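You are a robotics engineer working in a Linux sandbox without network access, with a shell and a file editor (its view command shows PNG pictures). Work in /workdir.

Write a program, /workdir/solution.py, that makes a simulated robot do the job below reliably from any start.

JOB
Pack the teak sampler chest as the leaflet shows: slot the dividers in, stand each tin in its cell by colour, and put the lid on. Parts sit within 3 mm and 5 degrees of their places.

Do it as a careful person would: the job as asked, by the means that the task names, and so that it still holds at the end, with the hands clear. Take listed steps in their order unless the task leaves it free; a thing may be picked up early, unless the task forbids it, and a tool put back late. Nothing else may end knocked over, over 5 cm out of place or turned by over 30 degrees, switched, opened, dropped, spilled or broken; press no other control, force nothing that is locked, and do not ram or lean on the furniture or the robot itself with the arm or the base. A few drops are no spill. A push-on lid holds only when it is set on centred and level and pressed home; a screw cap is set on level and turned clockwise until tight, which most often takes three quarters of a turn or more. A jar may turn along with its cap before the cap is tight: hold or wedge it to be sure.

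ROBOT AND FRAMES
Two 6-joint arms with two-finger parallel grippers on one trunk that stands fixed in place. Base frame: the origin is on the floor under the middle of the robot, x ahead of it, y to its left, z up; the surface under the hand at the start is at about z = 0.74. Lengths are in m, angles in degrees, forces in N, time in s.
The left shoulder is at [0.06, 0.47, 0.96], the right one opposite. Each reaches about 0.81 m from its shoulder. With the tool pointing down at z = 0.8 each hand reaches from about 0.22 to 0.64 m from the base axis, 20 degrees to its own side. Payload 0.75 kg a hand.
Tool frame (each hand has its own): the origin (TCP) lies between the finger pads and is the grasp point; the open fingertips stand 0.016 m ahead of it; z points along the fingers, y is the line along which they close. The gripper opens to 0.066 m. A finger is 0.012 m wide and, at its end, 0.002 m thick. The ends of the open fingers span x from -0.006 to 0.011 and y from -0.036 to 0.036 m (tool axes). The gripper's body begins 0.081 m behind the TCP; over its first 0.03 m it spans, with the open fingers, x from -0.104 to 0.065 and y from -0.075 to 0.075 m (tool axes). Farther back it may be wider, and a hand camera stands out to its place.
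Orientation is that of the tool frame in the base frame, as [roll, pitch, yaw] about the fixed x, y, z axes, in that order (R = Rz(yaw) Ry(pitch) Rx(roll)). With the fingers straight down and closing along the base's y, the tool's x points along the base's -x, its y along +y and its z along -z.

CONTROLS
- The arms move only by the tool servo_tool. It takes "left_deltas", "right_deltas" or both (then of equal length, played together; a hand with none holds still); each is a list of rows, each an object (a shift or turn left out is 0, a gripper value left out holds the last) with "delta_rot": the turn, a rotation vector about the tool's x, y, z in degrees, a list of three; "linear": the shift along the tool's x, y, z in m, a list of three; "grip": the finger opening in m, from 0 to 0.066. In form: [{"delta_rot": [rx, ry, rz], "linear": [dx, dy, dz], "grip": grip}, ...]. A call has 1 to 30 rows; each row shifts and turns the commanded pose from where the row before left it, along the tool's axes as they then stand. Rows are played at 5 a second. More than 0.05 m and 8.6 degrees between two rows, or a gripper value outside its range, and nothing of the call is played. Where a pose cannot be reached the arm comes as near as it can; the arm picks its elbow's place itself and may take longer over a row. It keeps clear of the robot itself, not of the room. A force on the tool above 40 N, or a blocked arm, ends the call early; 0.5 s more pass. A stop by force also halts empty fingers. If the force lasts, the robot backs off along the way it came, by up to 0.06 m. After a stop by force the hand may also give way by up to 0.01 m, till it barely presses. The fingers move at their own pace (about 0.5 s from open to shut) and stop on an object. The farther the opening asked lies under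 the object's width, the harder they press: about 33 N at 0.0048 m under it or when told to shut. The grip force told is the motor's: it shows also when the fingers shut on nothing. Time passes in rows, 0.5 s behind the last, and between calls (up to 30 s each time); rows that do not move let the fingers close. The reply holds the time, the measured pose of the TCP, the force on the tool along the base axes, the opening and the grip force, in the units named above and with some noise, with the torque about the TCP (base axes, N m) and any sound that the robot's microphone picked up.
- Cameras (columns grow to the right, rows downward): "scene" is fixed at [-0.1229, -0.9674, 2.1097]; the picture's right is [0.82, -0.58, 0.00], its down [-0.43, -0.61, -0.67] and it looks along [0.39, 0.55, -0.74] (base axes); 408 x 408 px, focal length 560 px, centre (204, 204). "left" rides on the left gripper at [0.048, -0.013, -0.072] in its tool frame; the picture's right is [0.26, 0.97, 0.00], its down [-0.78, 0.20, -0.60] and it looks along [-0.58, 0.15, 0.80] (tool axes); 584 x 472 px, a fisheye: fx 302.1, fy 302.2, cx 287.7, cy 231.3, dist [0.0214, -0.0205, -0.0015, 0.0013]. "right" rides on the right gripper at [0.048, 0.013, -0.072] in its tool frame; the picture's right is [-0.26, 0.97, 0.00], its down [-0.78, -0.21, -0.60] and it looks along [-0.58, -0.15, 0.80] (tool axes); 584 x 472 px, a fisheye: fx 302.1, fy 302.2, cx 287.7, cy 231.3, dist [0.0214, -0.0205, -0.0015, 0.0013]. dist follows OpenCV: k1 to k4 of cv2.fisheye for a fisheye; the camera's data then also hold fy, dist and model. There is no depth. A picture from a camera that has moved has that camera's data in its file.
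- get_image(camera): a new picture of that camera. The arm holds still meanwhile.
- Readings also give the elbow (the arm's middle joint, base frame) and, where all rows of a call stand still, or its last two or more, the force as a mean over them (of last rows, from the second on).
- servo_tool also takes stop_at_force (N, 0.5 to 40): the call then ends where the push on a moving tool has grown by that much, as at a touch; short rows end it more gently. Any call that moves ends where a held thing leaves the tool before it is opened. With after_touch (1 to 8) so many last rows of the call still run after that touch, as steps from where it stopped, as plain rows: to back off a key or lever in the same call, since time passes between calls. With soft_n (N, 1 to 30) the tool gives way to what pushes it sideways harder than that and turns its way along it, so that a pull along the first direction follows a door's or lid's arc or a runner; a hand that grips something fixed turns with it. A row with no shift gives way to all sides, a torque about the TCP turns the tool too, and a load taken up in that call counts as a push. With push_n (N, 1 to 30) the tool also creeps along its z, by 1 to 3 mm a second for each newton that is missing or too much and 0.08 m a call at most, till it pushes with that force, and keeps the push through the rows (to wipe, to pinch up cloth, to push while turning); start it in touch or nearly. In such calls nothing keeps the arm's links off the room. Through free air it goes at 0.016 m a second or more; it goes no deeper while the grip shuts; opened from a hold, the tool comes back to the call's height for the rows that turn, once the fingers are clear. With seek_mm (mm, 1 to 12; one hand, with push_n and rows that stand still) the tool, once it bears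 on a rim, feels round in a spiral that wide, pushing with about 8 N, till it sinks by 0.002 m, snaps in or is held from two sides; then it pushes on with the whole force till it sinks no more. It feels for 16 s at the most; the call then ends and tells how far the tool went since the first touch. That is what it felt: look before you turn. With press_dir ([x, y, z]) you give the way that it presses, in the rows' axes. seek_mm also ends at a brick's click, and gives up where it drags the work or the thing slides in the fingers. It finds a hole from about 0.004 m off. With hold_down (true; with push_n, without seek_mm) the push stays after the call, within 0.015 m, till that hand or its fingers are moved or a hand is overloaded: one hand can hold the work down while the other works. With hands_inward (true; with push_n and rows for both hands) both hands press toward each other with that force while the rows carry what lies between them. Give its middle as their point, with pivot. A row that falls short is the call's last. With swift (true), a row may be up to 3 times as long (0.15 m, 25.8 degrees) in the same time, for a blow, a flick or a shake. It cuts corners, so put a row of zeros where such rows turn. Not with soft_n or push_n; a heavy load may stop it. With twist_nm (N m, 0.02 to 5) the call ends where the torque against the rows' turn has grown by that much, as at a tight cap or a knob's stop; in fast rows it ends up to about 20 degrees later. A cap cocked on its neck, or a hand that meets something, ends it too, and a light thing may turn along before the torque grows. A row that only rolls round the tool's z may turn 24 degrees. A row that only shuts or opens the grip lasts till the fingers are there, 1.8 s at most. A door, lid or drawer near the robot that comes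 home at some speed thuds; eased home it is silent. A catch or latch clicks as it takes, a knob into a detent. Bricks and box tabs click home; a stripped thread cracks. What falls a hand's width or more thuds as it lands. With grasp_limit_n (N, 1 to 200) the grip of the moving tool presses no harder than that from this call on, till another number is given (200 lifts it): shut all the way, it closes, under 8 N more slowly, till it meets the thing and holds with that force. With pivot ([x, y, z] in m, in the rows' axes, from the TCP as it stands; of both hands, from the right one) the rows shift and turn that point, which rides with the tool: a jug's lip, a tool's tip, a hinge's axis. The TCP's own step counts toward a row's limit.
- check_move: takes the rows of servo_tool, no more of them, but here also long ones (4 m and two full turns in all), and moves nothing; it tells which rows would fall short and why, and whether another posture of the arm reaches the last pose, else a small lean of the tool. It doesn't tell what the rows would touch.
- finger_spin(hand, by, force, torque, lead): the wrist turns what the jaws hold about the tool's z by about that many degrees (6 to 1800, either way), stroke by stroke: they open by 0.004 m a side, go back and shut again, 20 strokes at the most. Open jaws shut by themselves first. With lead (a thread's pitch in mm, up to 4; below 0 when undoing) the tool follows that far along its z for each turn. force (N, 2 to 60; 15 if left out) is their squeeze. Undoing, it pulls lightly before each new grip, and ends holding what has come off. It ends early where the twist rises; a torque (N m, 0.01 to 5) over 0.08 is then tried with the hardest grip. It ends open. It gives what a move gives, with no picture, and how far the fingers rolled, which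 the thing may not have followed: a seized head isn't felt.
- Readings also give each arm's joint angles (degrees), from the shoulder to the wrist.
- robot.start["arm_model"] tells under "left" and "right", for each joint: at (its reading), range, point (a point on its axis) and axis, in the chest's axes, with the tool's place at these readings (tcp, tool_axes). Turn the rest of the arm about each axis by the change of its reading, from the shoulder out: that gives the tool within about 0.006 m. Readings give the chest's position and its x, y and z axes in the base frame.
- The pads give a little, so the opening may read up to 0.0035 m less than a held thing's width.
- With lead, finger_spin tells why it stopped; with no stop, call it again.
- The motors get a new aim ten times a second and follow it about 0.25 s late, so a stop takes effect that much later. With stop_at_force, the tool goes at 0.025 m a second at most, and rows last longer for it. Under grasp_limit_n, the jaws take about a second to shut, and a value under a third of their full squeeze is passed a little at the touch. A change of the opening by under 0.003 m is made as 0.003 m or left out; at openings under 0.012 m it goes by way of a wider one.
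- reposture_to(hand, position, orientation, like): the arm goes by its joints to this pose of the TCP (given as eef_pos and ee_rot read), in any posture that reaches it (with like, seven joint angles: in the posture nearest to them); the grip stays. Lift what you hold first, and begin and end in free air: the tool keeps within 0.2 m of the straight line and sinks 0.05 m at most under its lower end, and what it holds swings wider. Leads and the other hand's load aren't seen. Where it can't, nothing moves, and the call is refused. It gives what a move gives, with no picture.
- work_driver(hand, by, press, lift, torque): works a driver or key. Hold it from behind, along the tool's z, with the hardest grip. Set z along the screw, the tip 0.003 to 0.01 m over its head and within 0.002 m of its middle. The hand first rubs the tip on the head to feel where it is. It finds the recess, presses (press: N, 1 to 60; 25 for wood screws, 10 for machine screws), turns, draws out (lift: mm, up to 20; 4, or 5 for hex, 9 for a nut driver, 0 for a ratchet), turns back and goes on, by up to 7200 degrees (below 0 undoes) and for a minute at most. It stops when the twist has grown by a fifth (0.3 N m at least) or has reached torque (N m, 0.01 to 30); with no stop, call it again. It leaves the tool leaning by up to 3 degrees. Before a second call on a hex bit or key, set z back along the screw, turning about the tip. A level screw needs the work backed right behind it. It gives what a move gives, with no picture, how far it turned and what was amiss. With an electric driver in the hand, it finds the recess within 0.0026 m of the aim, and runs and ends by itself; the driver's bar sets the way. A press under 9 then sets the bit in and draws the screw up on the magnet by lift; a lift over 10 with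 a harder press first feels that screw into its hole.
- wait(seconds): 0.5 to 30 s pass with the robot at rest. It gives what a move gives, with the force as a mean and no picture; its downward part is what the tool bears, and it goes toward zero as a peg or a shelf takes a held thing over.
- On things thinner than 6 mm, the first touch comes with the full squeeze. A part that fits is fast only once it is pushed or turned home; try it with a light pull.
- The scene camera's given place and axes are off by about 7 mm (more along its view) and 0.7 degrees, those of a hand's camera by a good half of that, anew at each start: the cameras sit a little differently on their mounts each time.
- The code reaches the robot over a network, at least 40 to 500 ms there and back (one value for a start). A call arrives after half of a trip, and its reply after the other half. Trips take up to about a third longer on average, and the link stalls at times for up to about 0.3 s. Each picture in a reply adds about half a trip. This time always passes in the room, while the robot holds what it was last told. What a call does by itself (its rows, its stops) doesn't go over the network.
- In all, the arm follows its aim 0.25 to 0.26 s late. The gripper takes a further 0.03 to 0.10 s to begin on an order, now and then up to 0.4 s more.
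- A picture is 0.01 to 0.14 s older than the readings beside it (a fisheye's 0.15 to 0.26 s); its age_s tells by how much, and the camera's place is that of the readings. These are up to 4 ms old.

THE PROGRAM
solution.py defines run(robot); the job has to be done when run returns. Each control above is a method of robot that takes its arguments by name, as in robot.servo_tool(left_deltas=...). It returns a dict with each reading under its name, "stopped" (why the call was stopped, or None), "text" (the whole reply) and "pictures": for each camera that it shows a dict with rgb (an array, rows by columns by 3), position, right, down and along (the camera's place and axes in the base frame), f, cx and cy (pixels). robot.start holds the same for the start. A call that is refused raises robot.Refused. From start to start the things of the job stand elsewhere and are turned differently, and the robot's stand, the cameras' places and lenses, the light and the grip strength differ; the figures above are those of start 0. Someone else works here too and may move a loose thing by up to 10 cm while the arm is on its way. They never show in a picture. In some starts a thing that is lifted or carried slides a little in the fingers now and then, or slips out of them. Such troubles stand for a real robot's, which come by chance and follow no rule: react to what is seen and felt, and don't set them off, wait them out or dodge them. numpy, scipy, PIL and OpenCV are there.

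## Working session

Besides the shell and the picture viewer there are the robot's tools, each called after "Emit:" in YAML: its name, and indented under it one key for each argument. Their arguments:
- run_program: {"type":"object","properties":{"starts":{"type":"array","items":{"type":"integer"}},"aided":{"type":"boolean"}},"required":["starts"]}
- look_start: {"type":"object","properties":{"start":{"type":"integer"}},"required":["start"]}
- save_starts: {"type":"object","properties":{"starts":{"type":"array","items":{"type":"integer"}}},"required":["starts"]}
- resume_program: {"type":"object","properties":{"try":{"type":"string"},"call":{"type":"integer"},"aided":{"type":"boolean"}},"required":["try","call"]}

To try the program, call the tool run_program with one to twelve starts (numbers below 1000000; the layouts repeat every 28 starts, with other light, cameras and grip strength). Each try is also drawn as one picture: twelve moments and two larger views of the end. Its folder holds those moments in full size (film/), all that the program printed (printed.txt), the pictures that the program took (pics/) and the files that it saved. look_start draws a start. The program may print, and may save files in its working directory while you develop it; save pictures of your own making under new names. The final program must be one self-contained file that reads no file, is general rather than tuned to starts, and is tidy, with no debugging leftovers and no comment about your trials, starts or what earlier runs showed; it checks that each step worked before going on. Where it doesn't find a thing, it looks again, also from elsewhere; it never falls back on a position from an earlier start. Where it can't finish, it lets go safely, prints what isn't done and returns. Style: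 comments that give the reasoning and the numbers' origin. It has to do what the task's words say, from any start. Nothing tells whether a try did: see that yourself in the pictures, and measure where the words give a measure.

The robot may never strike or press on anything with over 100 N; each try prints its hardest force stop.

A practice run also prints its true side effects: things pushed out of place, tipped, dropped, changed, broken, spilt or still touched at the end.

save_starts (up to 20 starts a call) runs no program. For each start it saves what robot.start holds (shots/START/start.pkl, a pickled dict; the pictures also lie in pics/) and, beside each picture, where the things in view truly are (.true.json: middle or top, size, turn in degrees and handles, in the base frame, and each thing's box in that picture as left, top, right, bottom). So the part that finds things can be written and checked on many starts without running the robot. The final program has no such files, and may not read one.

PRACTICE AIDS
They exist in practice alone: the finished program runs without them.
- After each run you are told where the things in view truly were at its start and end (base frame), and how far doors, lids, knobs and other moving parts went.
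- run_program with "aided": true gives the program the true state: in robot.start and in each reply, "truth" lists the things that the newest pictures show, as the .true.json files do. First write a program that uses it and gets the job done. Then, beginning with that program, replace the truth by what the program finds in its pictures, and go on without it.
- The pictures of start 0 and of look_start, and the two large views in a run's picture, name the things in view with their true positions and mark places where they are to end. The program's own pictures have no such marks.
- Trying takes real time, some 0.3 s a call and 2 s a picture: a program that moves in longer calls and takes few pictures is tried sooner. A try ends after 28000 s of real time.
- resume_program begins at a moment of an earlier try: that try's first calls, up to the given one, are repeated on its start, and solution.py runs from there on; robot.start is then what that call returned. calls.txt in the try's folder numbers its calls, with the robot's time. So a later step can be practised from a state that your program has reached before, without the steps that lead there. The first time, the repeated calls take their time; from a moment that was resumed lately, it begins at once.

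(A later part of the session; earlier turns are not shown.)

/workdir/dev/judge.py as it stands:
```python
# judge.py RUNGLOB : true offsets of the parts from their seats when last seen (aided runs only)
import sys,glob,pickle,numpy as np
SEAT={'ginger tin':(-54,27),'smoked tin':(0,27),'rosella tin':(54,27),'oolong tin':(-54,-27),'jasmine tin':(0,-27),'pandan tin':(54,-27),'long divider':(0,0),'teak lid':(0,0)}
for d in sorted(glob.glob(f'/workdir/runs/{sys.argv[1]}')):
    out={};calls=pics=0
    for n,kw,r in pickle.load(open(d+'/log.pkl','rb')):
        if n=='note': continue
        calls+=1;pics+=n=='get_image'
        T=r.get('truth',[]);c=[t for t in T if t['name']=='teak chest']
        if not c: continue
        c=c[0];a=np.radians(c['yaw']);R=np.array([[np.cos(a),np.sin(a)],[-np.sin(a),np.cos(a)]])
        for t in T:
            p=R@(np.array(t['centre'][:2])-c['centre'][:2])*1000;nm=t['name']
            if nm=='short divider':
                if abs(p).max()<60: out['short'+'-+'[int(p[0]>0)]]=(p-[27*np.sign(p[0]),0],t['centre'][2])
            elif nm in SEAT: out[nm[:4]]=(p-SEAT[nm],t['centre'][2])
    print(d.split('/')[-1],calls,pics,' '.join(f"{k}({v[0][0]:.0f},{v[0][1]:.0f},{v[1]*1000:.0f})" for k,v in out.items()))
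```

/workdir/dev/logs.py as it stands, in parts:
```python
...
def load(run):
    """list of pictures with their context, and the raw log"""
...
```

Emit:
run_program:
  starts: [1,2,3,4,5,6,8,10,11,12,14,15]
  aided: true

```text
start 1: the program ran to its end; ended at 621 s after 417 calls; force stops 0; side effects: none; picture: runs/015_start1/film.png
truly, at the start (base frame, m): teak chest middle [0.55, -0.03, 0.764], turned -89.0 degrees; long divider middle [0.541, 0.156, 0.76], turned -2.0 degrees; short divider middle [0.542, 0.196, 0.76], turned -2.0 degrees; short divider middle [0.539, 0.116, 0.76], turned -2.0 degrees; ginger tin middle [0.596, -0.288, 0.773], turned -55.0 degrees; smoked tin middle [0.518, -0.368, 0.773], turned -89.0 degrees; rosella tin middle [0.594, -0.21, 0.773], turned -72.0 degrees; oolong tin middle [0.516, -0.29, 0.773], turned -106.0 degrees; jasmine tin middle [0.598, -0.366, 0.773], turned -38.0 degrees; pandan tin middle [0.514, -0.212, 0.773], turned -123.0 degrees; teak lid middle [0.546, 0.297, 0.775], turned -2.0 degrees; tin tray middle [0.556, -0.289, 0.746], turned -89.0 degrees; woodwork tray middle [0.544, 0.231, 0.747], turned -92.0 degrees
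truly, at the end (base frame, m): teak chest middle [0.317, -0.003, 0.764], turned -93.0 degrees; teak lid middle [0.317, -0.003, 0.811], turned -93.0 degrees; green t-shirt middle [0.517, 0.503, 0.777], its own corners (two of the hem, then the upper outer ends) [[0.507, 0.419, 0.742], [0.489, 0.51, 0.742], [0.618, 0.519, 0.741], [0.442, 0.445, 0.741]], the middle of its top edge [0.586, 0.591, 0.747], 17% lying open; woodwork tray middle [0.543, 0.235, 0.747], turned -92.0 degrees; tin tray middle [0.556, -0.289, 0.746], turned -89.0 degrees

start 2: the program ran to its end; ended at 599 s after 435 calls; force stops 0; side effects: none; picture: runs/015_start2/film.png
truly, at the start (base frame, m): teak chest middle [0.57, 0.0, 0.764], turned 125.0 degrees; long divider middle [0.552, 0.255, 0.76], turned 1.0 degrees; short divider middle [0.551, 0.295, 0.76], turned 1.0 degrees; short divider middle [0.552, 0.215, 0.76], turned 1.0 degrees; ginger tin middle [0.578, -0.267, 0.773], turned -63.0 degrees; smoked tin middle [0.489, -0.335, 0.773], turned -97.0 degrees; rosella tin middle [0.587, -0.19, 0.773], turned -80.0 degrees; oolong tin middle [0.498, -0.258, 0.773], turned -114.0 degrees; jasmine tin middle [0.569, -0.345, 0.773], turned -46.0 degrees; pandan tin middle [0.507, -0.18, 0.773], turned -131.0 degrees; teak lid middle [0.549, 0.396, 0.775], turned 1.0 degrees; tin tray middle [0.538, -0.263, 0.746], turned -97.0 degrees; woodwork tray middle [0.55, 0.33, 0.747], turned -89.0 degrees
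truly, at the end (base frame, m): teak chest middle [0.306, -0.011, 0.764], turned 90.0 degrees; teak lid middle [0.307, -0.011, 0.811], turned -90.0 degrees; woodwork tray middle [0.55, 0.331, 0.747], turned -89.0 degrees; tin tray middle [0.538, -0.263, 0.746], turned -97.0 degrees; green t-shirt middle [0.517, 0.603, 0.777], its own corners (two of the hem, then the upper outer ends) [[0.507, 0.519, 0.742], [0.489, 0.61, 0.742], [0.618, 0.619, 0.741], [0.442, 0.545, 0.741]], the middle of its top edge [0.586, 0.691, 0.747], 17% lying open

start 3: the program ran to its end; ended at 720 s after 492 calls; force stops 0; side effects: none; picture: runs/015_start3/film.png
truly, at the start (base frame, m): teak chest middle [0.601, -0.076, 0.764], turned -92.0 degrees; long divider middle [0.564, 0.154, 0.76], turned 6.0 degrees; short divider middle [0.56, 0.194, 0.76], turned 6.0 degrees; short divider middle [0.568, 0.115, 0.76], turned 6.0 degrees; ginger tin middle [0.587, -0.32, 0.773], turned -56.0 degrees; smoked tin middle [0.507, -0.398, 0.773], turned -90.0 degrees; rosella tin middle [0.587, -0.242, 0.773], turned -73.0 degrees; oolong tin middle [0.507, -0.32, 0.773], turned -107.0 degrees; jasmine tin middle [0.587, -0.398, 0.773], turned -39.0 degrees; pandan tin middle [0.507, -0.242, 0.773], turned -124.0 degrees; teak lid middle [0.549, 0.295, 0.775], turned 6.0 degrees; tin tray middle [0.547, -0.32, 0.746], turned -90.0 degrees; woodwork tray middle [0.556, 0.229, 0.747], turned -84.0 degrees
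truly, at the end (base frame, m): teak chest middle [0.315, -0.007, 0.764], turned -91.0 degrees; teak lid middle [0.316, -0.008, 0.811], turned -91.0 degrees; tin tray middle [0.547, -0.32, 0.746], turned -90.0 degrees; green t-shirt middle [0.517, 0.502, 0.777], its own corners (two of the hem, then the upper outer ends) [[0.507, 0.419, 0.742], [0.489, 0.509, 0.742], [0.618, 0.519, 0.741], [0.442, 0.445, 0.741]], the middle of its top edge [0.586, 0.59, 0.747], 17% lying open; woodwork tray middle [0.556, 0.229, 0.747], turned -84.0 degrees

start 4: the program ran to its end; ended at 510 s after 377 calls; force stops 0; side effects: none; picture: runs/015_start4/film.png
truly, at the start (base frame, m): teak chest middle [0.599, -0.074, 0.764], turned -106.0 degrees; long divider middle [0.578, 0.147, 0.76], turned -3.0 degrees; short divider middle [0.58, 0.187, 0.76], turned -3.0 degrees; short divider middle [0.575, 0.107, 0.76], turned -3.0 degrees; ginger tin middle [0.594, -0.33, 0.773], turned -48.0 degrees; smoked tin middle [0.527, -0.419, 0.773], turned -82.0 degrees; rosella tin middle [0.583, -0.253, 0.773], turned -65.0 degrees; oolong tin middle [0.515, -0.341, 0.773], turned -99.0 degrees; jasmine tin middle [0.606, -0.407, 0.773], turned -31.0 degrees; pandan tin middle [0.504, -0.264, 0.773], turned -116.0 degrees; teak lid middle [0.586, 0.288, 0.775], turned -3.0 degrees; woodwork tray middle [0.582, 0.222, 0.747], turned -93.0 degrees; tin tray middle [0.555, -0.336, 0.746], turned -82.0 degrees
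truly, at the end (base frame, m): teak chest middle [0.316, -0.006, 0.764], turned -89.0 degrees; long divider middle [0.316, -0.006, 0.768], turned -89.0 degrees; short divider middle [0.316, 0.021, 0.768], turned 1.0 degrees; short divider middle [0.316, -0.033, 0.768], turned 1.0 degrees; ginger tin middle [0.342, 0.048, 0.781], turned -14.0 degrees; smoked tin middle [0.343, -0.004, 0.781], turned -52.0 degrees; rosella tin middle [0.343, -0.059, 0.781], turned -32.0 degrees; oolong tin middle [0.286, 0.049, 0.781], turned -81.0 degrees; jasmine tin middle [0.608, -0.355, 0.766], turned -3.0 degrees; pandan tin middle [0.504, -0.264, 0.773], turned -116.0 degrees; teak lid middle [0.585, 0.291, 0.775], turned -4.0 degrees; green t-shirt middle [0.517, 0.503, 0.777], its own corners (two of the hem, then the upper outer ends) [[0.507, 0.419, 0.742], [0.489, 0.51, 0.742], [0.618, 0.519, 0.741], [0.442, 0.445, 0.741]], the middle of its top edge [0.586, 0.591, 0.747], 17% lying open; tin tray middle [0.555, -0.336, 0.746], turned -82.0 degrees; woodwork tray middle [0.581, 0.225, 0.747], turned -94.0 degrees
the white tin is nowhere to be seen

start 5: the program ran to its end; ended at 612 s after 412 calls; force stops 0; side effects: none; picture: runs/015_start5/film.png
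truly, at the start (base frame, m): teak chest middle [0.495, 0.098, 0.764], turned 9.0 degrees; long divider middle [0.545, 0.289, 0.76], turned 11.0 degrees; short divider middle [0.537, 0.328, 0.76], turned 11.0 degrees; short divider middle [0.552, 0.249, 0.76], turned 11.0 degrees; ginger tin middle [0.585, -0.161, 0.773], turned -55.0 degrees; smoked tin middle [0.507, -0.241, 0.773], turned -89.0 degrees; rosella tin middle [0.583, -0.083, 0.773], turned -72.0 degrees; oolong tin middle [0.505, -0.163, 0.773], turned -106.0 degrees; jasmine tin middle [0.587, -0.239, 0.773], turned -38.0 degrees; pandan tin middle [0.503, -0.085, 0.773], turned -123.0 degrees; teak lid middle [0.517, 0.427, 0.775], turned 11.0 degrees; woodwork tray middle [0.53, 0.362, 0.747], turned -79.0 degrees
truly, at the end (base frame, m): teak chest middle [0.302, -0.003, 0.764], turned -94.0 degrees; teak lid middle [0.302, -0.004, 0.811], turned -94.0 degrees; woodwork tray middle [0.529, 0.364, 0.747], turned -79.0 degrees; tin tray middle [0.545, -0.162, 0.746], turned -89.0 degrees; green t-shirt middle [0.517, 0.653, 0.777], its own corners (two of the hem, then the upper outer ends) [[0.507, 0.569, 0.742], [0.489, 0.66, 0.742], [0.618, 0.669, 0.741], [0.442, 0.595, 0.741]], the middle of its top edge [0.586, 0.741, 0.747], 17% lying open

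start 6: the program ran to its end; ended at 524 s after 367 calls; force stops 0; side effects: none; picture: runs/015_start6/film.png
truly, at the start (base frame, m): teak chest middle [0.539, 0.076, 0.764], turned 12.0 degrees; long divider middle [0.554, 0.306, 0.76], turned 9.0 degrees; short divider middle [0.547, 0.345, 0.76], turned 9.0 degrees; short divider middle [0.56, 0.266, 0.76], turned 9.0 degrees; ginger tin middle [0.584, -0.18, 0.773], turned -58.0 degrees; smoked tin middle [0.501, -0.255, 0.773], turned -92.0 degrees; rosella tin middle [0.587, -0.102, 0.773], turned -75.0 degrees; oolong tin middle [0.504, -0.177, 0.773], turned -109.0 degrees; jasmine tin middle [0.581, -0.258, 0.773], turned -41.0 degrees; pandan tin middle [0.507, -0.099, 0.773], turned -126.0 degrees; teak lid middle [0.53, 0.445, 0.775], turned 9.0 degrees; tin tray middle [0.544, -0.179, 0.746], turned -92.0 degrees; woodwork tray middle [0.541, 0.38, 0.747], turned -81.0 degrees
truly, at the end (base frame, m): teak chest middle [0.308, 0.002, 0.764], turned 92.0 degrees; teak lid middle [0.308, 0.002, 0.811], turned -88.0 degrees; woodwork tray middle [0.54, 0.381, 0.747], turned -81.0 degrees; tin tray middle [0.544, -0.179, 0.746], turned -92.0 degrees; green t-shirt middle [0.517, 0.653, 0.777], its own corners (two of the hem, then the upper outer ends) [[0.507, 0.569, 0.742], [0.489, 0.66, 0.742], [0.618, 0.669, 0.741], [0.442, 0.595, 0.741]], the middle of its top edge [0.586, 0.741, 0.747], 17% lying open

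start 8: the program ran to its end; ended at 628 s after 417 calls; force stops 0; side effects: none; picture: runs/015_start8/film.png
truly, at the start (base frame, m): teak chest middle [0.58, 0.066, 0.764], turned -174.0 degrees; long divider middle [0.585, 0.237, 0.76], turned 1.0 degrees; short divider middle [0.585, 0.277, 0.76], turned 1.0 degrees; short divider middle [0.586, 0.197, 0.76], turned 1.0 degrees; ginger tin middle [0.587, -0.205, 0.773], turned -53.0 degrees; smoked tin middle [0.511, -0.286, 0.773], turned -87.0 degrees; rosella tin middle [0.584, -0.127, 0.773], turned -70.0 degrees; oolong tin middle [0.507, -0.208, 0.773], turned -104.0 degrees; jasmine tin middle [0.591, -0.283, 0.773], turned -36.0 degrees; pandan tin middle [0.504, -0.13, 0.773], turned -121.0 degrees; teak lid middle [0.583, 0.378, 0.775], turned 1.0 degrees; woodwork tray middle [0.584, 0.312, 0.747], turned -89.0 degrees
truly, at the end (base frame, m): teak chest middle [0.322, 0.0, 0.764], turned 89.0 degrees; teak lid middle [0.323, 0.0, 0.811], turned -91.0 degrees; tin tray middle [0.547, -0.207, 0.746], turned -87.0 degrees; woodwork tray middle [0.583, 0.314, 0.747], turned -89.0 degrees; green t-shirt middle [0.517, 0.602, 0.777], its own corners (two of the hem, then the upper outer ends) [[0.507, 0.519, 0.742], [0.489, 0.609, 0.742], [0.618, 0.619, 0.741], [0.442, 0.545, 0.741]], the middle of its top edge [0.586, 0.69, 0.747], 17% lying open

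start 10: the program ran to its end; ended at 859 s after 613 calls; force stops 0; side effects: none; picture: runs/015_start10/film.png
truly, at the start (base frame, m): teak chest middle [0.571, -0.045, 0.764], turned -23.0 degrees; long divider middle [0.568, 0.209, 0.76], turned -4.0 degrees; short divider middle [0.571, 0.248, 0.76], turned -4.0 degrees; short divider middle [0.565, 0.169, 0.76], turned -4.0 degrees; ginger tin middle [0.581, -0.315, 0.773], turned -58.0 degrees; smoked tin middle [0.498, -0.39, 0.773], turned -92.0 degrees; rosella tin middle [0.584, -0.237, 0.773], turned -75.0 degrees; oolong tin middle [0.501, -0.312, 0.773], turned -109.0 degrees; jasmine tin middle [0.578, -0.393, 0.773], turned -41.0 degrees; pandan tin middle [0.504, -0.234, 0.773], turned -126.0 degrees; teak lid middle [0.578, 0.349, 0.775], turned -4.0 degrees; tin tray middle [0.541, -0.313, 0.746], turned -92.0 degrees; woodwork tray middle [0.573, 0.283, 0.747], turned -94.0 degrees
truly, at the end (base frame, m): teak chest middle [0.313, -0.002, 0.764], turned -90.0 degrees; teak lid middle [0.313, -0.002, 0.811], turned -90.0 degrees; tin tray middle [0.541, -0.313, 0.746], turned -92.0 degrees; woodwork tray middle [0.573, 0.285, 0.747], turned -94.0 degrees; green t-shirt middle [0.517, 0.552, 0.777], its own corners (two of the hem, then the upper outer ends) [[0.507, 0.469, 0.742], [0.489, 0.559, 0.742], [0.618, 0.569, 0.741], [0.442, 0.495, 0.741]], the middle of its top edge [0.586, 0.64, 0.747], 17% lying open

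start 11: the program ran to its end; ended at 644 s after 478 calls; force stops 0; side effects: none; picture: runs/015_start11/film.png
truly, at the start (base frame, m): teak chest middle [0.568, -0.091, 0.764], turned 1.0 degrees; long divider middle [0.536, 0.125, 0.76], turned 8.0 degrees; short divider middle [0.531, 0.165, 0.76], turned 8.0 degrees; short divider middle [0.541, 0.085, 0.76], turned 8.0 degrees; ginger tin middle [0.602, -0.343, 0.773], turned -47.0 degrees; smoked tin middle [0.536, -0.433, 0.773], turned -81.0 degrees; rosella tin middle [0.589, -0.266, 0.773], turned -64.0 degrees; oolong tin middle [0.523, -0.356, 0.773], turned -98.0 degrees; jasmine tin middle [0.614, -0.42, 0.773], turned -30.0 degrees; pandan tin middle [0.51, -0.279, 0.773], turned -115.0 degrees; teak lid middle [0.517, 0.265, 0.775], turned 8.0 degrees; woodwork tray middle [0.526, 0.199, 0.747], turned -82.0 degrees; tin tray middle [0.562, -0.349, 0.746], turned -81.0 degrees
truly, at the end (base frame, m): teak chest middle [0.31, -0.002, 0.764], turned 89.0 degrees; teak lid middle [0.31, -0.003, 0.811], turned -91.0 degrees; green t-shirt middle [0.517, 0.502, 0.777], its own corners (two of the hem, then the upper outer ends) [[0.507, 0.419, 0.742], [0.489, 0.509, 0.742], [0.618, 0.519, 0.741], [0.442, 0.445, 0.741]], the middle of its top edge [0.586, 0.59, 0.747], 17% lying open; woodwork tray middle [0.526, 0.2, 0.747], turned -82.0 degrees; tin tray middle [0.562, -0.349, 0.746], turned -81.0 degrees

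start 12: the program ran to its end; ended at 572 s after 398 calls; force stops 0; side effects: none; picture: runs/015_start12/film.png
truly, at the start (base frame, m): teak chest middle [0.542, 0.067, 0.764], turned -170.0 degrees; long divider middle [0.528, 0.248, 0.76], turned 3.0 degrees; short divider middle [0.526, 0.288, 0.76], turned 3.0 degrees; short divider middle [0.53, 0.208, 0.76], turned 3.0 degrees; ginger tin middle [0.595, -0.198, 0.773], turned -51.0 degrees; smoked tin middle [0.522, -0.283, 0.773], turned -85.0 degrees; rosella tin middle [0.588, -0.12, 0.773], turned -68.0 degrees; oolong tin middle [0.515, -0.205, 0.773], turned -102.0 degrees; jasmine tin middle [0.602, -0.276, 0.773], turned -34.0 degrees; pandan tin middle [0.508, -0.127, 0.773], turned -119.0 degrees; teak lid middle [0.522, 0.389, 0.775], turned 3.0 degrees; woodwork tray middle [0.525, 0.323, 0.747], turned -87.0 degrees
truly, at the end (base frame, m): teak chest middle [0.303, -0.004, 0.764], turned 89.0 degrees; teak lid middle [0.303, -0.005, 0.811], turned -91.0 degrees; woodwork tray middle [0.524, 0.325, 0.747], turned -88.0 degrees; tin tray middle [0.555, -0.201, 0.746], turned -85.0 degrees; green t-shirt middle [0.517, 0.603, 0.777], its own corners (two of the hem, then the upper outer ends) [[0.507, 0.519, 0.742], [0.489, 0.61, 0.742], [0.618, 0.619, 0.741], [0.442, 0.545, 0.741]], the middle of its top edge [0.586, 0.691, 0.747], 17% lying open

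start 14: the program ran to its end; ended at 599 s after 389 calls; force stops 0; side effects: none; picture: runs/015_start14/film.png
truly, at the start (base frame, m): teak chest middle [0.565, 0.04, 0.764], turned -90.0 degrees; long divider middle [0.586, 0.223, 0.76], turned 2.0 degrees; short divider middle [0.584, 0.263, 0.76], turned 2.0 degrees; short divider middle [0.587, 0.183, 0.76], turned 2.0 degrees; ginger tin middle [0.607, -0.21, 0.773], turned -44.0 degrees; smoked tin middle [0.545, -0.303, 0.773], turned -78.0 degrees; rosella tin middle [0.591, -0.134, 0.773], turned -61.0 degrees; oolong tin middle [0.529, -0.227, 0.773], turned -95.0 degrees; jasmine tin middle [0.623, -0.287, 0.773], turned -27.0 degrees; pandan tin middle [0.513, -0.15, 0.773], turned -112.0 degrees; teak lid middle [0.581, 0.364, 0.775], turned 2.0 degrees; woodwork tray middle [0.583, 0.298, 0.747], turned -88.0 degrees
truly, at the end (base frame, m): teak chest middle [0.317, -0.004, 0.764], turned -91.0 degrees; teak lid middle [0.317, -0.005, 0.811], turned -91.0 degrees; woodwork tray middle [0.583, 0.3, 0.747], turned -88.0 degrees; tin tray middle [0.568, -0.218, 0.746], turned -78.0 degrees; green t-shirt middle [0.517, 0.602, 0.777], its own corners (two of the hem, then the upper outer ends) [[0.507, 0.519, 0.742], [0.489, 0.609, 0.742], [0.618, 0.619, 0.741], [0.442, 0.545, 0.741]], the middle of its top edge [0.586, 0.69, 0.747], 17% lying open

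start 15: the program ran to its end; ended at 535 s after 366 calls; force stops 0; side effects: none; picture: runs/015_start15/film.png
truly, at the start (base frame, m): teak chest middle [0.541, 0.085, 0.764], turned -109.0 degrees; long divider middle [0.582, 0.294, 0.76], turned -1.0 degrees; short divider middle [0.582, 0.334, 0.76], turned -1.0 degrees; short divider middle [0.581, 0.254, 0.76], turned -1.0 degrees; ginger tin middle [0.596, -0.217, 0.773], turned -57.0 degrees; smoked tin middle [0.515, -0.294, 0.773], turned -91.0 degrees; rosella tin middle [0.597, -0.139, 0.773], turned -74.0 degrees; oolong tin middle [0.516, -0.216, 0.773], turned -108.0 degrees; jasmine tin middle [0.595, -0.295, 0.773], turned -40.0 degrees; pandan tin middle [0.517, -0.138, 0.773], turned -125.0 degrees; teak lid middle [0.583, 0.435, 0.775], turned -1.0 degrees; tin tray middle [0.556, -0.216, 0.746], turned -91.0 degrees
truly, at the end (base frame, m): teak chest middle [0.324, -0.005, 0.764], turned -91.0 degrees; teak lid middle [0.324, -0.006, 0.811], turned -91.0 degrees; woodwork tray middle [0.582, 0.371, 0.747], turned -91.0 degrees; tin tray middle [0.556, -0.216, 0.746], turned -91.0 degrees; green t-shirt middle [0.517, 0.653, 0.777], its own corners (two of the hem, then the upper outer ends) [[0.507, 0.569, 0.742], [0.489, 0.66, 0.742], [0.618, 0.669, 0.741], [0.442, 0.595, 0.741]], the middle of its top edge [0.586, 0.741, 0.747], 17% lying open
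```

```bash
cd /workdir/dev && python3 judge.py '015_*' && python3 story.py '015_*' | grep -E "==|SETBACK|STOPPED|SOUND|wider|search|Trace|Error" | cut -c1-220
```

```text
015_start1 418 171 long(0,0,768) ging(-0,0,781) smok(-1,-0,781) rose(-0,1,781) oolo(0,-1,781) jasm(-2,1,781) pand(1,-1,781) teak(0,0,811) short-(-0,1,768) short+(0,0,768)
015_start10 614 258 long(-1,0,768) ging(-2,1,781) smok(0,0,781) rose(-4,2,781) oolo(0,-1,781) jasm(-1,-0,781) pand(-1,1,781) teak(0,0,811) short-(-1,0,768) short+(-1,-0,768)
015_start11 479 195 long(0,0,768) ging(-0,-1,781) smok(-1,-0,781) rose(-0,-0,781) oolo(0,-1,781) jasm(2,-1,781) pand(0,1,781) teak(-1,-0,811) short-(0,-0,768) short+(-0,0,768)
015_start12 399 157 long(0,0,768) ging(1,-3,781) smok(-0,-0,781) rose(1,1,781) oolo(0,-1,781) jasm(-1,-1,781) pand(-1,-0,781) teak(-1,-0,811) short-(0,-0,768) short+(-0,0,768)
015_start14 390 154 long(0,0,768) ging(-0,1,781) smok(-0,1,781) rose(-1,-0,781) oolo(-1,0,781) jasm(-1,-1,781) pand(0,1,781) teak(1,0,811) short-(0,-0,768) short+(-0,0,768)
015_start15 367 147 long(0,0,768) ging(1,0,781) smok(1,-2,781) rose(1,-1,781) oolo(0,0,781) jasm(0,0,781) pand(-1,1,781) teak(1,0,811) short-(0,-0,768) short+(0,-1,768)
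015_start2 436 180 long(0,0,768) ging(1,-1,781) smok(-0,-0,781) rose(2,-2,781) oolo(2,-1,781) jasm(0,-0,781) pand(2,-1,781) teak(0,-1,811) short-(1,-1,768) short+(1,0,768)
015_start3 493 207 long(0,0,768) ging(1,-1,781) smok(-0,-1,781) rose(-0,-0,781) oolo(0,0,781) jasm(0,0,781) pand(0,-0,781) teak(1,1,811) short-(0,-0,768) short+(-0,0,768)
015_start4 378 154 long(0,0,768) ging(0,-0,781) smok(-2,0,781) rose(-1,-1,781) oolo(-2,-2,781) jasm(354,313,766) pand(207,210,773) teak(-292,274,775) short-(0,0,768) short+(-0,-0,768)
015_start5 413 170 long(0,0,768) ging(-2,0,781) smok(1,0,781) rose(-1,-0,781) oolo(-1,1,781) jasm(-1,-0,781) pand(0,-0,781) teak(1,0,811) short-(-0,0,768) short+(0,-0,768)
015_start6 368 146 long(0,0,768) ging(-2,-0,781) smok(-4,2,781) rose(-1,0,781) oolo(1,-0,781) jasm(0,-0,781) pand(0,0,781) teak(0,0,811) short-(-0,-0,768) short+(-1,0,768)
015_start8 418 173 long(0,0,768) ging(-0,-1,781) smok(1,1,781) rose(2,1,781) oolo(-1,0,781) jasm(-1,-0,781) pand(2,-0,781) teak(0,-1,811) short-(1,1,768) short+(1,0,768)
== 015_start1
6 search chest
172 search yellow tin
211 SETBACK the black tin or a neighbour has been moved
287 search white tin
361 SETBACK the green tin is not in its place
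== 015_start10
6 search chest
11     wider long divider 0.44 0.64 [ -8.  -20.7  -0.1  -0.1   1.1  -6.4]
11 SETBACK the chest or a neighbour has been moved
197 search yellow tin
268 SETBACK the black tin is not in its place
295 SETBACK the black tin is not in its place
313 SETBACK the black tin is not in its place
462 SETBACK the green tin is not in its place
483 SETBACK the green tin is not in its place
509 SETBACK the green tin is not in its place
537 search lid
561 STOPPED ["left joints allow a turn about the tool's z of: [180.0, -160.0]", 'stopped in row 8 (left hand): the held thing left the tool; the commanded pose is now the measured one']
562 SETBACK the lid slipped out of the fingers
562 search lid
== 015_start11
6 search chest
48     wider chest 0.48 0.74 [ 2.6 -0.3  0.4 -0.7 -0.1 -0.1]
63     wider long divider 0.34 0.68 [-5.2  0.2 -1.5 -0.1  2.  -0. ]
70 SETBACK the long divider is not in its place
205 search yellow tin
262 SETBACK the black tin is not in its place
293     wider red tin 0.07 0.88 [ 2.3  0.6  5.3 -0.1  1.6  1. ]
317 SETBACK the blue tin or a neighbour has been moved
345 SETBACK the blue tin is not in its place
371 search white tin
== 015_start12
6 search chest
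168 search black tin
202 SETBACK the black tin is not in its place
221 SETBACK the black tin is not in its place
323 search green tin
354 search lid
359     wider chest 0.49 0.67 [-3.3  2.8  0.4  0.   0.1  3.9]
== 015_start14
6 search chest
177 search black tin
239 SETBACK the red tin is not in its place
309 search green tin
== 015_start15
6 search chest
180 search black tin
319 search lid
== 015_start2
6 search chest
173 search yellow tin
219 SETBACK the yellow tin is not in its place
314 SETBACK the blue tin is not in its place
390 search lid
== 015_start3
6 search chest
129     wider second short divider 0.22 0.81 [ 0.1 -7.   1.4 -0.6  0.   0.3]
215 search yellow tin
274 SETBACK the black tin is not in its place
293 SETBACK the black tin is not in its place
318 SETBACK the red tin or a neighbour has been moved
318 search red tin
441 search lid
== 015_start4
6 search chest
49 SETBACK the long divider does not show in the hand
70     wider long divider 0.30 0.57 [-0.5  0.  -1.6  0.  -4.1  0. ]
165 search yellow tin
227 SETBACK the red tin or a neighbour has been moved
252 SETBACK the red tin is not in its place
297 SETBACK the blue tin is not in its place
327 STOPPED ["right joints allow a turn about the tool's z of: [170.0, -170.0]", 'stopped in row 8 (right hand): the held thing left the tool; the commanded pose is now the measured one']
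328 SETBACK the white tin slipped out of the fingers
328 search white tin
== 015_start5
6 search chest
130 search second short divider
193     wider yellow tin 0.23 0.80 [ 3.7  1.4  8.1  2.6 -7.4 -0.3]
241 SETBACK the black tin is not in its place
== 015_start6
6 search chest
92 search second short divider
168 SETBACK the yellow tin is not in its place
227     wider red tin 0.27 0.76 [ 1.8  1.2  6.8  0.8 -0.9  0.2]
== 015_start8
6 search chest
97     wider long divider 0.29 0.71 [ 0.8 -0.  -2.5 -0.1  1.6 -0.1]
196 STOPPED ["right joints allow a turn about the tool's z of: [170.0, -170.0]", 'stopped in row 7 (right hand): the held thing left the tool; the commanded pose is now the measured one']
197 SETBACK the yellow tin slipped out of the fingers
197 search yellow tin
263     wider red tin 0.12 0.66 [ 2.8  1.7  7.1  0.4 -1.3  0.9]
360 search lid
```

```bash
cd /workdir/dev && python3 story.py '015_start10' h 197 540 | cut -c1-200
```

```text
== 015_start10
197   final [] [-0.2 -0.2  0.5  0.1  0.   0.1]
197 search yellow tin
201     spotted yellow tin [ 0.582 -0.319  0.744] 1.51
201     spotted black tin [ 0.499 -0.393  0.743] 1.69
201     spotted red tin [ 0.586 -0.241  0.743] 1.86
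201     spotted blue tin [ 0.502 -0.315  0.744] 1.80
201     spotted white tin [ 0.578 -0.397  0.745] 1.31
201     spotted green tin [ 0.505 -0.237  0.744] 1.93
201 pick yellow tin right
209   gripped 44.0 miss 2.4 1.1
211 carry yellow tin
216   hover -5.1 entry [-1.88  0.95] [ 0.42 -0.02 -0.26] miss [1.88 0.95]
218   hover 4.4 entry [-0.77  0.13] [-0.08  0.29 -0.12] miss [0.77 0.13]
220   dipped to 35.6: 29.3 [-1.6 -0.2 28.9 -0.4  0.6  0.1]
223   hover 2.0 entry [-0.5  -1.45] [-0.07  0.11 -0.08] miss [0.5  1.45]
225   hover 2.0 entry [-0.36 -1.4 ] [ 0.09  0.1  -0.15] miss [0.36 1.4 ]
227   hover 3.7 entry [-0.33 -1.18] [ 0.06  0.07 -0.33] miss [0.33 1.18]
229   hover 4.1 entry [-0.02 -0.74] [ 0.09  0.   -0.15] miss [0.02 0.74]
231   dipped to 0.0: 1.6 [ 2.4  0.5  1.4  0.1 -0.5  0.3]
235   final [] [ 1.8 -0.3 -0.1  0.   0.   0. ]
235 pick black tin right
244   gripped 44.0 miss 2.5 0.3
246 carry black tin
251   hover 6.4 entry [ 0.31 -0.07] [ 0.09  0.09 -0.09] miss [0.31 0.07]
253   dipped to 35.6: 26.9 [-2.3 -2.9 26.3 -0.4  0.9  0. ]
256   hover 2.4 entry [0.72 1.37] [ 0.12 -0.28  0.03] miss [0.72 1.37]
258   hover 0.2 entry [-2.53 -0.58] [0.01 0.17 0.11] miss [2.53 0.58]
260   hover 10.4 entry [1.9  0.71] [-0.26  0.23 -0.22] miss [1.9  0.71]
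262   hover 5.2 entry [0.98 0.48] [-0.1   0.06 -0.13] miss [0.98 0.48]
264   dipped to 0.0: -2.8 [ 0.1 -0.9 -2.9 -0.   0.3  0. ]
268   final [] [-2.4 -0.8 -0.1  0.  -0.   0. ]
268 SETBACK the black tin is not in its place
268 pick black tin left
282   gripped 44.0 miss 1.8 0.3
285   hover 4.1 entry [-1.9  -0.23] [-0.32 -0.03  0.13] miss [1.9  0.23]
287   hover 11.5 entry [ 1.26 -1.57] [ 0.3  -0.33  0.27] miss [1.26 1.57]
289   hover 4.6 entry [-0.24  0.72] [ 0.11 -0.15  0.07] miss [0.24 0.72]
291   dipped to 0.0: -1.0 [-2.3  0.5 -1.2  0.   0.3 -0.1]
295   final [] [-2.7  1.4 -0.1  0.   0.  -0. ]
295 SETBACK the black tin is not in its place
295 pick black tin left
302   gripped 44.0 miss 0.9 0.5
305   hover 3.5 entry [-0.12 -2.69] [ 0.52 -0.01 -0.01] miss [0.12 2.69]
307   hover 2.6 entry [-0.18 -0.44] [-0.15 -0.08  0.17] miss [0.18 0.44]
309   dipped to 0.0: -1.3 [ 0.8  1.5 -1.4 -0.  -0.3  0.2]
313   final [] [-0.1  2.4  0.   0.   0.  -0. ]
313 SETBACK the black tin is not in its place
313 pick black tin right
325   gripped 44.4 miss 2.4 0.3
328   hover 1.3 entry [ 0.17 -0.61] [ 0.12  0.04 -0.35] miss [0.17 0.61]
330   dipped to 0.0: -0.5 [-0.4 -0.9 -0.6  0.2  0.2 -0.4]
334   final [] [-0.4 -0.8 -0.1  0.1  0.  -0. ]
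334 pick red tin right
341   gripped 43.6 miss 1.4 0.1
343 carry red tin
348   hover 6.4 entry [-0.22 -1.38] [-0.1   0.22 -0.02] miss [0.22 1.38]
350   dipped to 35.6: 32.8 [-1.3 -3.1 32.3 -0.5  0.7 -0.1]
353   hover 4.0 entry [-0.82 -1.34] [-0.12  0.06 -0.15] miss [0.82 1.34]
355   hover 6.9 entry [0.51 0.66] [-0.02  0.18  0.1 ] miss [0.51 0.66]
357   dipped to 0.0: -0.3 [ 1.   1.  -0.5 -0.2  0.4  0.2]
361   final [] [ 0.9  1.5 -0.  -0.   0.   0. ]
361 pick blue tin right
368   gripped 43.6 miss 0.9 0.3
370 carry blue tin
375   hover 3.4 entry [-0.6  -1.37] [-0.14  0.42 -0.02] miss [0.6  1.37]
377   dipped to 35.6: 27.0 [-4.1 -1.9 26.4 -0.7  1.1 -0.1]
380   hover 3.6 entry [ 0.08 -1.18] [-0.32 -0.19 -0.04] miss [0.08 1.18]
382   hover 3.2 entry [ 1.16 -1.91] [ 0.04 -0.11  0.01] miss [1.16 1.91]
384   hover 2.9 entry [-0.02 -0.37] [ 0.1  -0.15 -0.06] miss [0.02 0.37]
386   dipped to 0.0: 4.0 [-1.1  1.3  3.4  0.2 -1.3  0.2]
389   hover 8.1 entry [-0.33 -0.33] [-0.15  0.1   0.1 ] miss [0.33 0.33]
391   dipped to 4.0: -0.1 [ 0.3 -1.3 -0.3 -0.4  0.2  0.2]
394   hover 3.9 entry [-0.05  0.24] [-0.03  0.11 -0.06] miss [0.05 0.24]
396   dipped to 0.0: -0.5 [ 0.3  0.2 -0.7  0.1 -0.3  0. ]
400   final [] [-0.3 -0.1 -0.1 -0.  -0.   0. ]
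400 pick white tin right
407   gripped 44.0 miss 2.5 0.5
409 carry white tin
414   hover 5.4 entry [ 1.44 -1.35] [ 0.08 -0.07  0.1 ] miss [1.44 1.35]
416   dipped to 35.6: 27.2 [-2.  -3.6 27.1 -0.2  0.   0.1]
419   hover 1.5 entry [ 2.46 -0.14] [ 0.09 -0.77 -0.21] miss [2.46 0.14]
421   hover 6.7 entry [ 1.47 -0.19] [-0.02 -0.08 -0.21] miss [1.47 0.19]
423   hover 7.1 entry [0.56 0.58] [-0.07 -0.16 -0.07] miss [0.56 0.58]
425   dipped to 0.0: -0.4 [ 0.3  0.4 -0.6 -0.1 -0.3 -0.1]
429   final [] [-0.2  0.7  0.4  0.  -0.1 -0. ]
429 pick green tin right
436   gripped 44.0 miss 1.3 0.2
438 carry green tin
443   hover 2.6 entry [0.51 0.73] [ 0.26 -0.48  0.4 ] miss [0.51 0.73]
445   dipped to 35.6: 30.8 [-0.8 -0.6 30.7 -0.1 -0.1  0.4]
448   hover 5.0 entry [ 0.72 -1.33] [-0.2  -0.1   0.01] miss [0.72 1.33]
450   hover 4.3 entry [-1.02 -0.13] [-0.03  0.27 -0.07] miss [1.02 0.13]
452   hover 3.8 entry [-1.14 -0.23] [ 0.02  0.26 -0.11] miss [1.14 0.23]
454   hover 5.5 entry [2.47 1.64] [ 0.06 -0.32  0.2 ] miss [2.47 1.64]
456   hover 4.3 entry [ 0.15 -0.1 ] [-0.32  0.02  0.28] miss [0.15 0.1 ]
458   dipped to 0.0: -0.5 [-2.6 -0.  -0.6  0.   0.3  0. ]
462   final [] [-2.8 -0.2 -0.4 -0.   0.  -0. ]
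462 SETBACK the green tin is not in its place
462 pick green tin left
474   gripped 44.4 miss 0.9 0.2
477   hover 3.1 entry [0.59 0.23] [ 0.1  -0.66  0.35] miss [0.59 0.23]
479   dipped to 0.0: -0.4 [ 2.7  1.2 -0.7  0.2 -0.6  0.4]
483   final ['long divider', 'first short divider'] [ 2.   1.2 -0.1  0.  -0.  -0. ]
483 SETBACK the green tin is not in its place
483 pick green tin left
494   gripped 44.4 miss 2.0 0.4
497   hover 1.3 entry [ 0.71 -2.01] [-0.7   0.11  0.07] miss [0.71 2.01]
499   hover 5.9 entry [ 0.13 -1.91] [-0.55  0.    0.17] miss [0.13 1.91]
501   hover 8.6 entry [-0.13 -1.37] [ 0.13 -0.09 -0.07] miss [0.13 1.37]
503   hover 6.3 entry [0.05 0.78] [ 0.03 -0.1  -0.19] miss [0.05 0.78]
505   dipped to 0.0: -0.5 [-0.1  1.2 -0.7 -0.3 -0.2  0.1]
509   final ['long divider', 'first short divider'] [-0.5  2.  -0.1 -0.  -0.   0. ]
509 SETBACK the green tin is not in its place
509 pick green tin right
517   gripped 44.0 miss 1.0 0.2
519 carry green tin
524   hover 4.2 entry [-1.21 -0.32] [-0.31 -0.14 -0.18] miss [1.21 0.32]
526   dipped to 35.6: 29.6 [-2.1  1.6 29.5 -0.1  0.3 -0.3]
529   hover 2.9 entry [-1.55  0.84] [ 0.44  0.25 -0.1 ] miss [1.55 0.84]
531   hover 4.4 entry [-0.15 -0.34] [-0.03  0.13 -0.21] miss [0.15 0.34]
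533   dipped to 0.0: -0.6 [-0.1 -0.6 -0.7 -0.2  0.  -0.2]
537   final [] [-0.2 -0.2 -0.3  0.   0.  -0. ]
537 search lid
```

```bash
cd /workdir/dev && cat trace.py errs.py held.py; python3 - <<'EOF'
import pickle
log=pickle.load(open('/workdir/runs/015_start10/log.pkl','rb'))
c=0
for n,kw,r in log[1:]:
    if n=='note':continue
    c+=1
    if c==268: print(r.get('truth'))
EOF
```

```text
# trace.py RUN from to side name : readings and a thing's true place, call by call
import sys,pickle,numpy as np
log=pickle.load(open(f'/workdir/runs/{sys.argv[1]}/log.pkl','rb'));c=-1;h=sys.argv[4]
for n,kw,r in log:
    if n=='note': continue
    c+=1
    if int(sys.argv[2])<=c<=int(sys.argv[3]):
        print(c,n[:6],len(kw.get(h+'_deltas',[])),r.get('time'),r.get(h+'_eef_pos'),r.get(h+'_ee_rot'),r.get(h+'_grip_width'),r.get(h+'_contact_force'),[(t['centre'],t['yaw'],*[(k,t[k]) for k in t if k not in('name','centre','yaw','box','size','boxes')]) for t in r.get('truth',[]) if t['name'] in sys.argv[5:]])
# errs.py RUN from to : estimate less truth after each picture
import sys;sys.path.insert(0,'/workdir/dev')
from shots import *
NAME={'chest':'teak chest','lid':'teak lid','long divider':'long divider','yellow tin':'ginger tin','black tin':'smoked tin','red tin':'rosella tin','blue tin':'oolong tin','white tin':'jasmine tin','green tin':'pandan tin'}
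F=frames(sys.argv[1])
for c,f in F.items():
    if int(sys.argv[2])<=c<=int(sys.argv[3]) and 'state' in f:
        s=f['state'];h=f['h'];out=[]
        for e in f['see']:
            n=e['thing'];t=f['truth'].get(NAME.get(n))
            if t and e['sighting'] and n in s['where']:
                out.append(f"{n[:5]} {e['sighting']['share']:.2f} {((apply(s['where'][n],PARTS[n].shape.middle*[0,0,1]+[0,0,-.00155*(n=='chest')])-t['centre'])*1000).round(0)}")
        print(c,h[0],'off',np.degrees(s['value'][h,'offset']).round(1),'play',np.degrees(s['value'][h,'play']).round(1),'cam',(s['value'][h,'camera'][:3,3]*1000).round(1),*out[:3])
# held.py RUNGLOB : true place of held things in the (estimated) tool frame, their true tilt, and the estimate
import sys;sys.path.insert(0,'/workdir/dev')
from shots import *
NAME={'chest':'teak chest','lid':'teak lid','long divider':'long divider','yellow tin':'ginger tin','black tin':'smoked tin','red tin':'rosella tin','blue tin':'oolong tin','white tin':'jasmine tin','green tin':'pandan tin'}
for d in sorted(glob.glob(f'/workdir/runs/{sys.argv[1]}')):
    run=d.split('/')[-1];F=frames(run);print(run);line={};last=None
    for c,f in F.items():
        if 'state' not in f: continue
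        s=f['state']
        for n in s['known']:
            h=s['parent'][n]
            if h in SIDES and h==f['h'] and NAME.get(n) in f['truth']:
                t=f['truth'][NAME[n]];W=s['where'];est=apply(W[n],PARTS[n].shape.middle)
                e=(est-t['centre'])@W[h][:3,:3]*1000
                line.setdefault(n,[]).append(f"{c}:{e[0]:.0f},{e[1]:.0f},{e[2]:.0f}/{t['tilt']:.0f}~{np.degrees(np.arccos(min(1,W[n][2,2]))):.1f}")
    for n,l in line.items(): print('  ',n[:6],' '.join(l[:7]))
[{'name': 'teak chest', 'centre': [0.313, -0.002, 0.764], 'size': [0.182, 0.128, 0.048], 'yaw': -90.0, 'tilt': 0, 'foot_top_z': [0.74, 0.788]}, {'name': 'long divider', 'centre': [0.313, -0.002, 0.768], 'size': [0.164, 0.004, 0.032], 'yaw': -90.0, 'tilt': 0, 'foot_top_z': [0.752, 0.784]}, {'name': 'short divider', 'centre': [0.313, -0.029, 0.768], 'size': [0.11, 0.004, 0.032], 'yaw': 0.0, 'tilt': 1, 'foot_top_z': [0.752, 0.784]}, {'name': 'short divider', 'centre': [0.313, 0.026, 0.768], 'size': [0.11, 0.004, 0.032], 'yaw': 0.0, 'tilt': 0, 'foot_top_z': [0.752, 0.784]}, {'name': 'ginger tin', 'centre': [0.342, 0.053, 0.781], 'size': [0.045, 0.045, 0.058], 'yaw': -26.0, 'tilt': 0, 'foot_top_z': [0.752, 0.81]}, {'name': 'smoked tin', 'centre': [0.339, -0.003, 0.781], 'size': [0.045, 0.045, 0.058], 'yaw': -58.0, 'tilt': 0, 'foot_top_z': [0.752, 0.81]}, {'name': 'rosella tin', 'centre': [0.583, -0.237, 0.773], 'size': [0.045, 0.045, 0.058], 'yaw': -75.0, 'tilt': 0, 'foot_top_z': [0.744, 0.802]}, {'name': 'oolong tin', 'centre': [0.501, -0.312, 0.773], 'size': [0.045, 0.045, 0.058], 'yaw': -109.0, 'tilt': 0, 'foot_top_z': [0.744, 0.802]}, {'name': 'jasmine tin', 'centre': [0.578, -0.393, 0.773], 'size': [0.045, 0.045, 0.058], 'yaw': -41.0, 'tilt': 0, 'foot_top_z': [0.744, 0.802]}, {'name':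 'pandan tin', 'centre': [0.504, -0.234, 0.773], 'size': [0.045, 0.045, 0.058], 'yaw': -126.0, 'tilt': 0, 'foot_top_z': [0.744, 0.802]}, {'name': 'teak lid', 'centre': [0.578, 0.35, 0.775], 'size': [0.182, 0.128, 0.062], 'yaw': -4.0, 'tilt': 0, 'foot_top_z': [0.744, 0.806]}, {'name': 'woodwork tray', 'centre': [0.573, 0.285, 0.747], 'size': [0.29, 0.215, 0.014], 'yaw': -94.0, 'tilt': 0, 'foot_top_z': [0.74, 0.754]}, {'name': 'green t-shirt', 'centre': [0.517, 0.552, 0.777], 'corners': [[0.421, 0.527, 0.747], [0.446, 0.444, 0.748], [0.629, 0.571, 0.75], [0.586, 0.655, 0.746]], 'top_z': 0.876, 'own_corners': [[0.507, 0.469, 0.742], [0.489, 0.559, 0.742], [0.618, 0.569, 0.741], [0.442, 0.495, 0.741]], 'lies_open': 0.17, 'neck': [0.586, 0.64, 0.747]}, {'name': 'tin tray', 'centre': [0.541, -0.313, 0.746], 'size': [0.25, 0.18, 0.013], 'yaw': -92.0, 'tilt': 0, 'foot_top_z': [0.74, 0.753]}]
```

```bash
cd /workdir/dev && cat > drift.py <<'EOF'
# drift.py RUNGLOB : true offsets of the tins in the chest, whenever they change by 1.5 mm or more
import sys,glob,pickle,numpy as np
SEAT={'ginger tin':(-54,27),'smoked tin':(0,27),'rosella tin':(54,27),'oolong tin':(-54,-27),'jasmine tin':(0,-27),'pandan tin':(54,-27)}
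for d in sorted(glob.glob(f'/workdir/runs/{sys.argv[1]}')):
    print(d.split('/')[-1]);hist={};c=-1;phase=''
    for n,kw,r in pickle.load(open(d+'/log.pkl','rb')):
        if n=='note':
            if kw['name']=='phase' and kw['text'][:4] in('pick','carr'): phase=kw['text'].split()[1][:3]
            continue
        c+=1
        T=r.get('truth',[]);ch=[t for t in T if t['name']=='teak chest']
        if not ch or n!='get_image': continue
        ch=ch[0];a=np.radians(ch['yaw']);R=np.array([[np.cos(a),np.sin(a)],[-np.sin(a),np.cos(a)]])
        for t in T:
            if t['name'] in SEAT and t['centre'][2]<.7825 and t['centre'][2]>.779:
                p=R@(np.array(t['centre'][:2])-ch['centre'][:2])*1000-SEAT[t['name']]
                if abs(p).max()>10: continue
                h=hist.setdefault(t['name'][:4],[])
                if not h or np.linalg.norm(h[-1][2]-p)>1.6: h.append((c,phase,p))
    for k,h in hist.items(): print('  ',k,' '.join(f"{c}{ph}({p[0]:.1f},{p[1]:.1f})" for c,ph,p in h))
EOF
python3 drift.py '015_*'
```

```text
015_start1
   ging 202yel(0.6,-0.8)
   smok 233bla(-0.4,-1.0)
   rose 258red(0.6,0.9)
   oolo 281blu(0.4,-0.8)
   jasm 332whi(-1.6,0.9)
   pand 357gre(2.5,-1.1) 375gre(0.5,-1.2)
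015_start10
   ging 235yel(-1.0,2.0)
   smok 264bla(1.0,-1.0) 295bla(1.0,-3.0) 309bla(-1.0,-1.0) 330bla(0.0,1.0)
   rose 357red(-2.0,1.0) 602lid(-3.0,3.0)
   oolo 391blu(0.0,1.0) 606lid(0.0,-1.0)
   jasm 425whi(-1.0,-0.0)
   pand 458gre(1.0,-2.0) 479gre(-2.0,2.0) 497gre(0.0,3.0) 505gre(1.0,-1.0) 533gre(0.0,1.0)
015_start11
   ging 231yel(-1.5,-1.0)
   smok 258bla(-1.5,1.0)
   rose 309red(-0.5,-0.1)
   oolo 341blu(2.5,-0.9) 367blu(0.5,-0.9)
   jasm 406whi(1.5,0.0)
   pand 433gre(0.5,-0.1)
015_start12
   ging 164yel(1.0,-1.0) 391lid(0.6,-2.9)
   smok 198bla(-1.0,1.0) 217bla(1.0,3.0) 233bla(-0.0,-0.0)
   rose 260red(3.0,-1.0) 354gre(1.0,-0.0)
   oolo 287blu(0.0,-0.0)
   jasm 319whi(0.0,-1.0)
   pand 350gre(0.0,-1.0)
015_start14
   ging 172yel(-2.0,1.0)
   smok 213bla(-1.5,1.0)
   rose 235red(-2.5,1.9) 251red(-2.5,-0.1)
   oolo 280blu(-0.5,0.0)
   jasm 305whi(-1.5,-0.0)
   pand 340gre(-0.5,0.9)
015_start15
   ging 170yel(-2.0,1.0) 172yel(1.0,-0.0) 176yel(-1.0,-0.0) 238red(0.5,-0.9)
   smok 207bla(1.0,-1.0)
   rose 234red(1.0,-1.0)
   oolo 263blu(0.5,0.1)
   jasm 290whi(0.5,0.0)
   pand 315gre(0.5,0.9)
015_start2
   ging 215yel(1.5,1.1) 285red(-0.0,-1.0)
   smok 256bla(-0.5,1.0)
   rose 281red(1.5,-0.0) 425lid(1.0,-2.0)
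   oolo 310blu(-3.0,1.0) 328blu(1.0,-0.0)
   jasm 359whi(0.0,1.0)
   pand 386gre(2.0,-0.0)
015_start3
   ging 239yel(1.6,-1.9) 481lid(-0.5,-0.9)
   smok 270bla(1.6,-2.0) 293bla(2.5,2.0) 308bla(-0.5,-1.0)
   rose 348red(0.5,-0.0)
   oolo 385blu(0.5,0.1)
   jasm 412whi(1.5,0.0) 481lid(-0.5,-0.0)
   pand 437gre(0.5,-0.1)
015_start4
   ging 191yel(-0.5,-0.0)
   smok 225bla(-1.5,0.0)
   rose 248red(1.4,-3.0) 266red(-0.5,-0.9)
   oolo 293blu(2.5,-2.1) 312blu(-1.5,-2.0)
015_start5
   ging 207yel(-2.5,1.0) 212yel(-3.0,-0.9)
   smok 237bla(1.2,-1.9) 258bla(1.1,0.1)
   rose 284red(-1.7,-0.3)
   oolo 315blu(-1.2,-0.9) 373gre(-1.3,1.1)
   jasm 342whi(-0.1,-0.1)
   pand 369gre(0.0,-0.3)
015_start6
   ging 164yel(2.4,-2.1) 181yel(0.5,0.9) 185yel(-0.6,-1.0) 356lid(-2.1,-0.0)
   smok 216bla(2.5,-0.0) 239red(0.5,-0.0) 241red(-2.5,2.0)
   rose 241red(0.5,0.1)
   oolo 267blu(1.0,-0.2)
   jasm 297whi(2.0,-1.1) 330gre(0.1,-0.0)
   pand 326gre(0.1,1.1)
015_start8
   ging 221yel(0.0,-1.0) 406lid(-1.5,0.0)
   smok 250bla(-0.0,0.0)
   rose 283red(1.0,0.0)
   oolo 304blu(-1.0,1.0)
   jasm 331whi(-2.0,0.0)
   pand 356gre(2.0,-1.0) 406lid(1.5,1.0)
```

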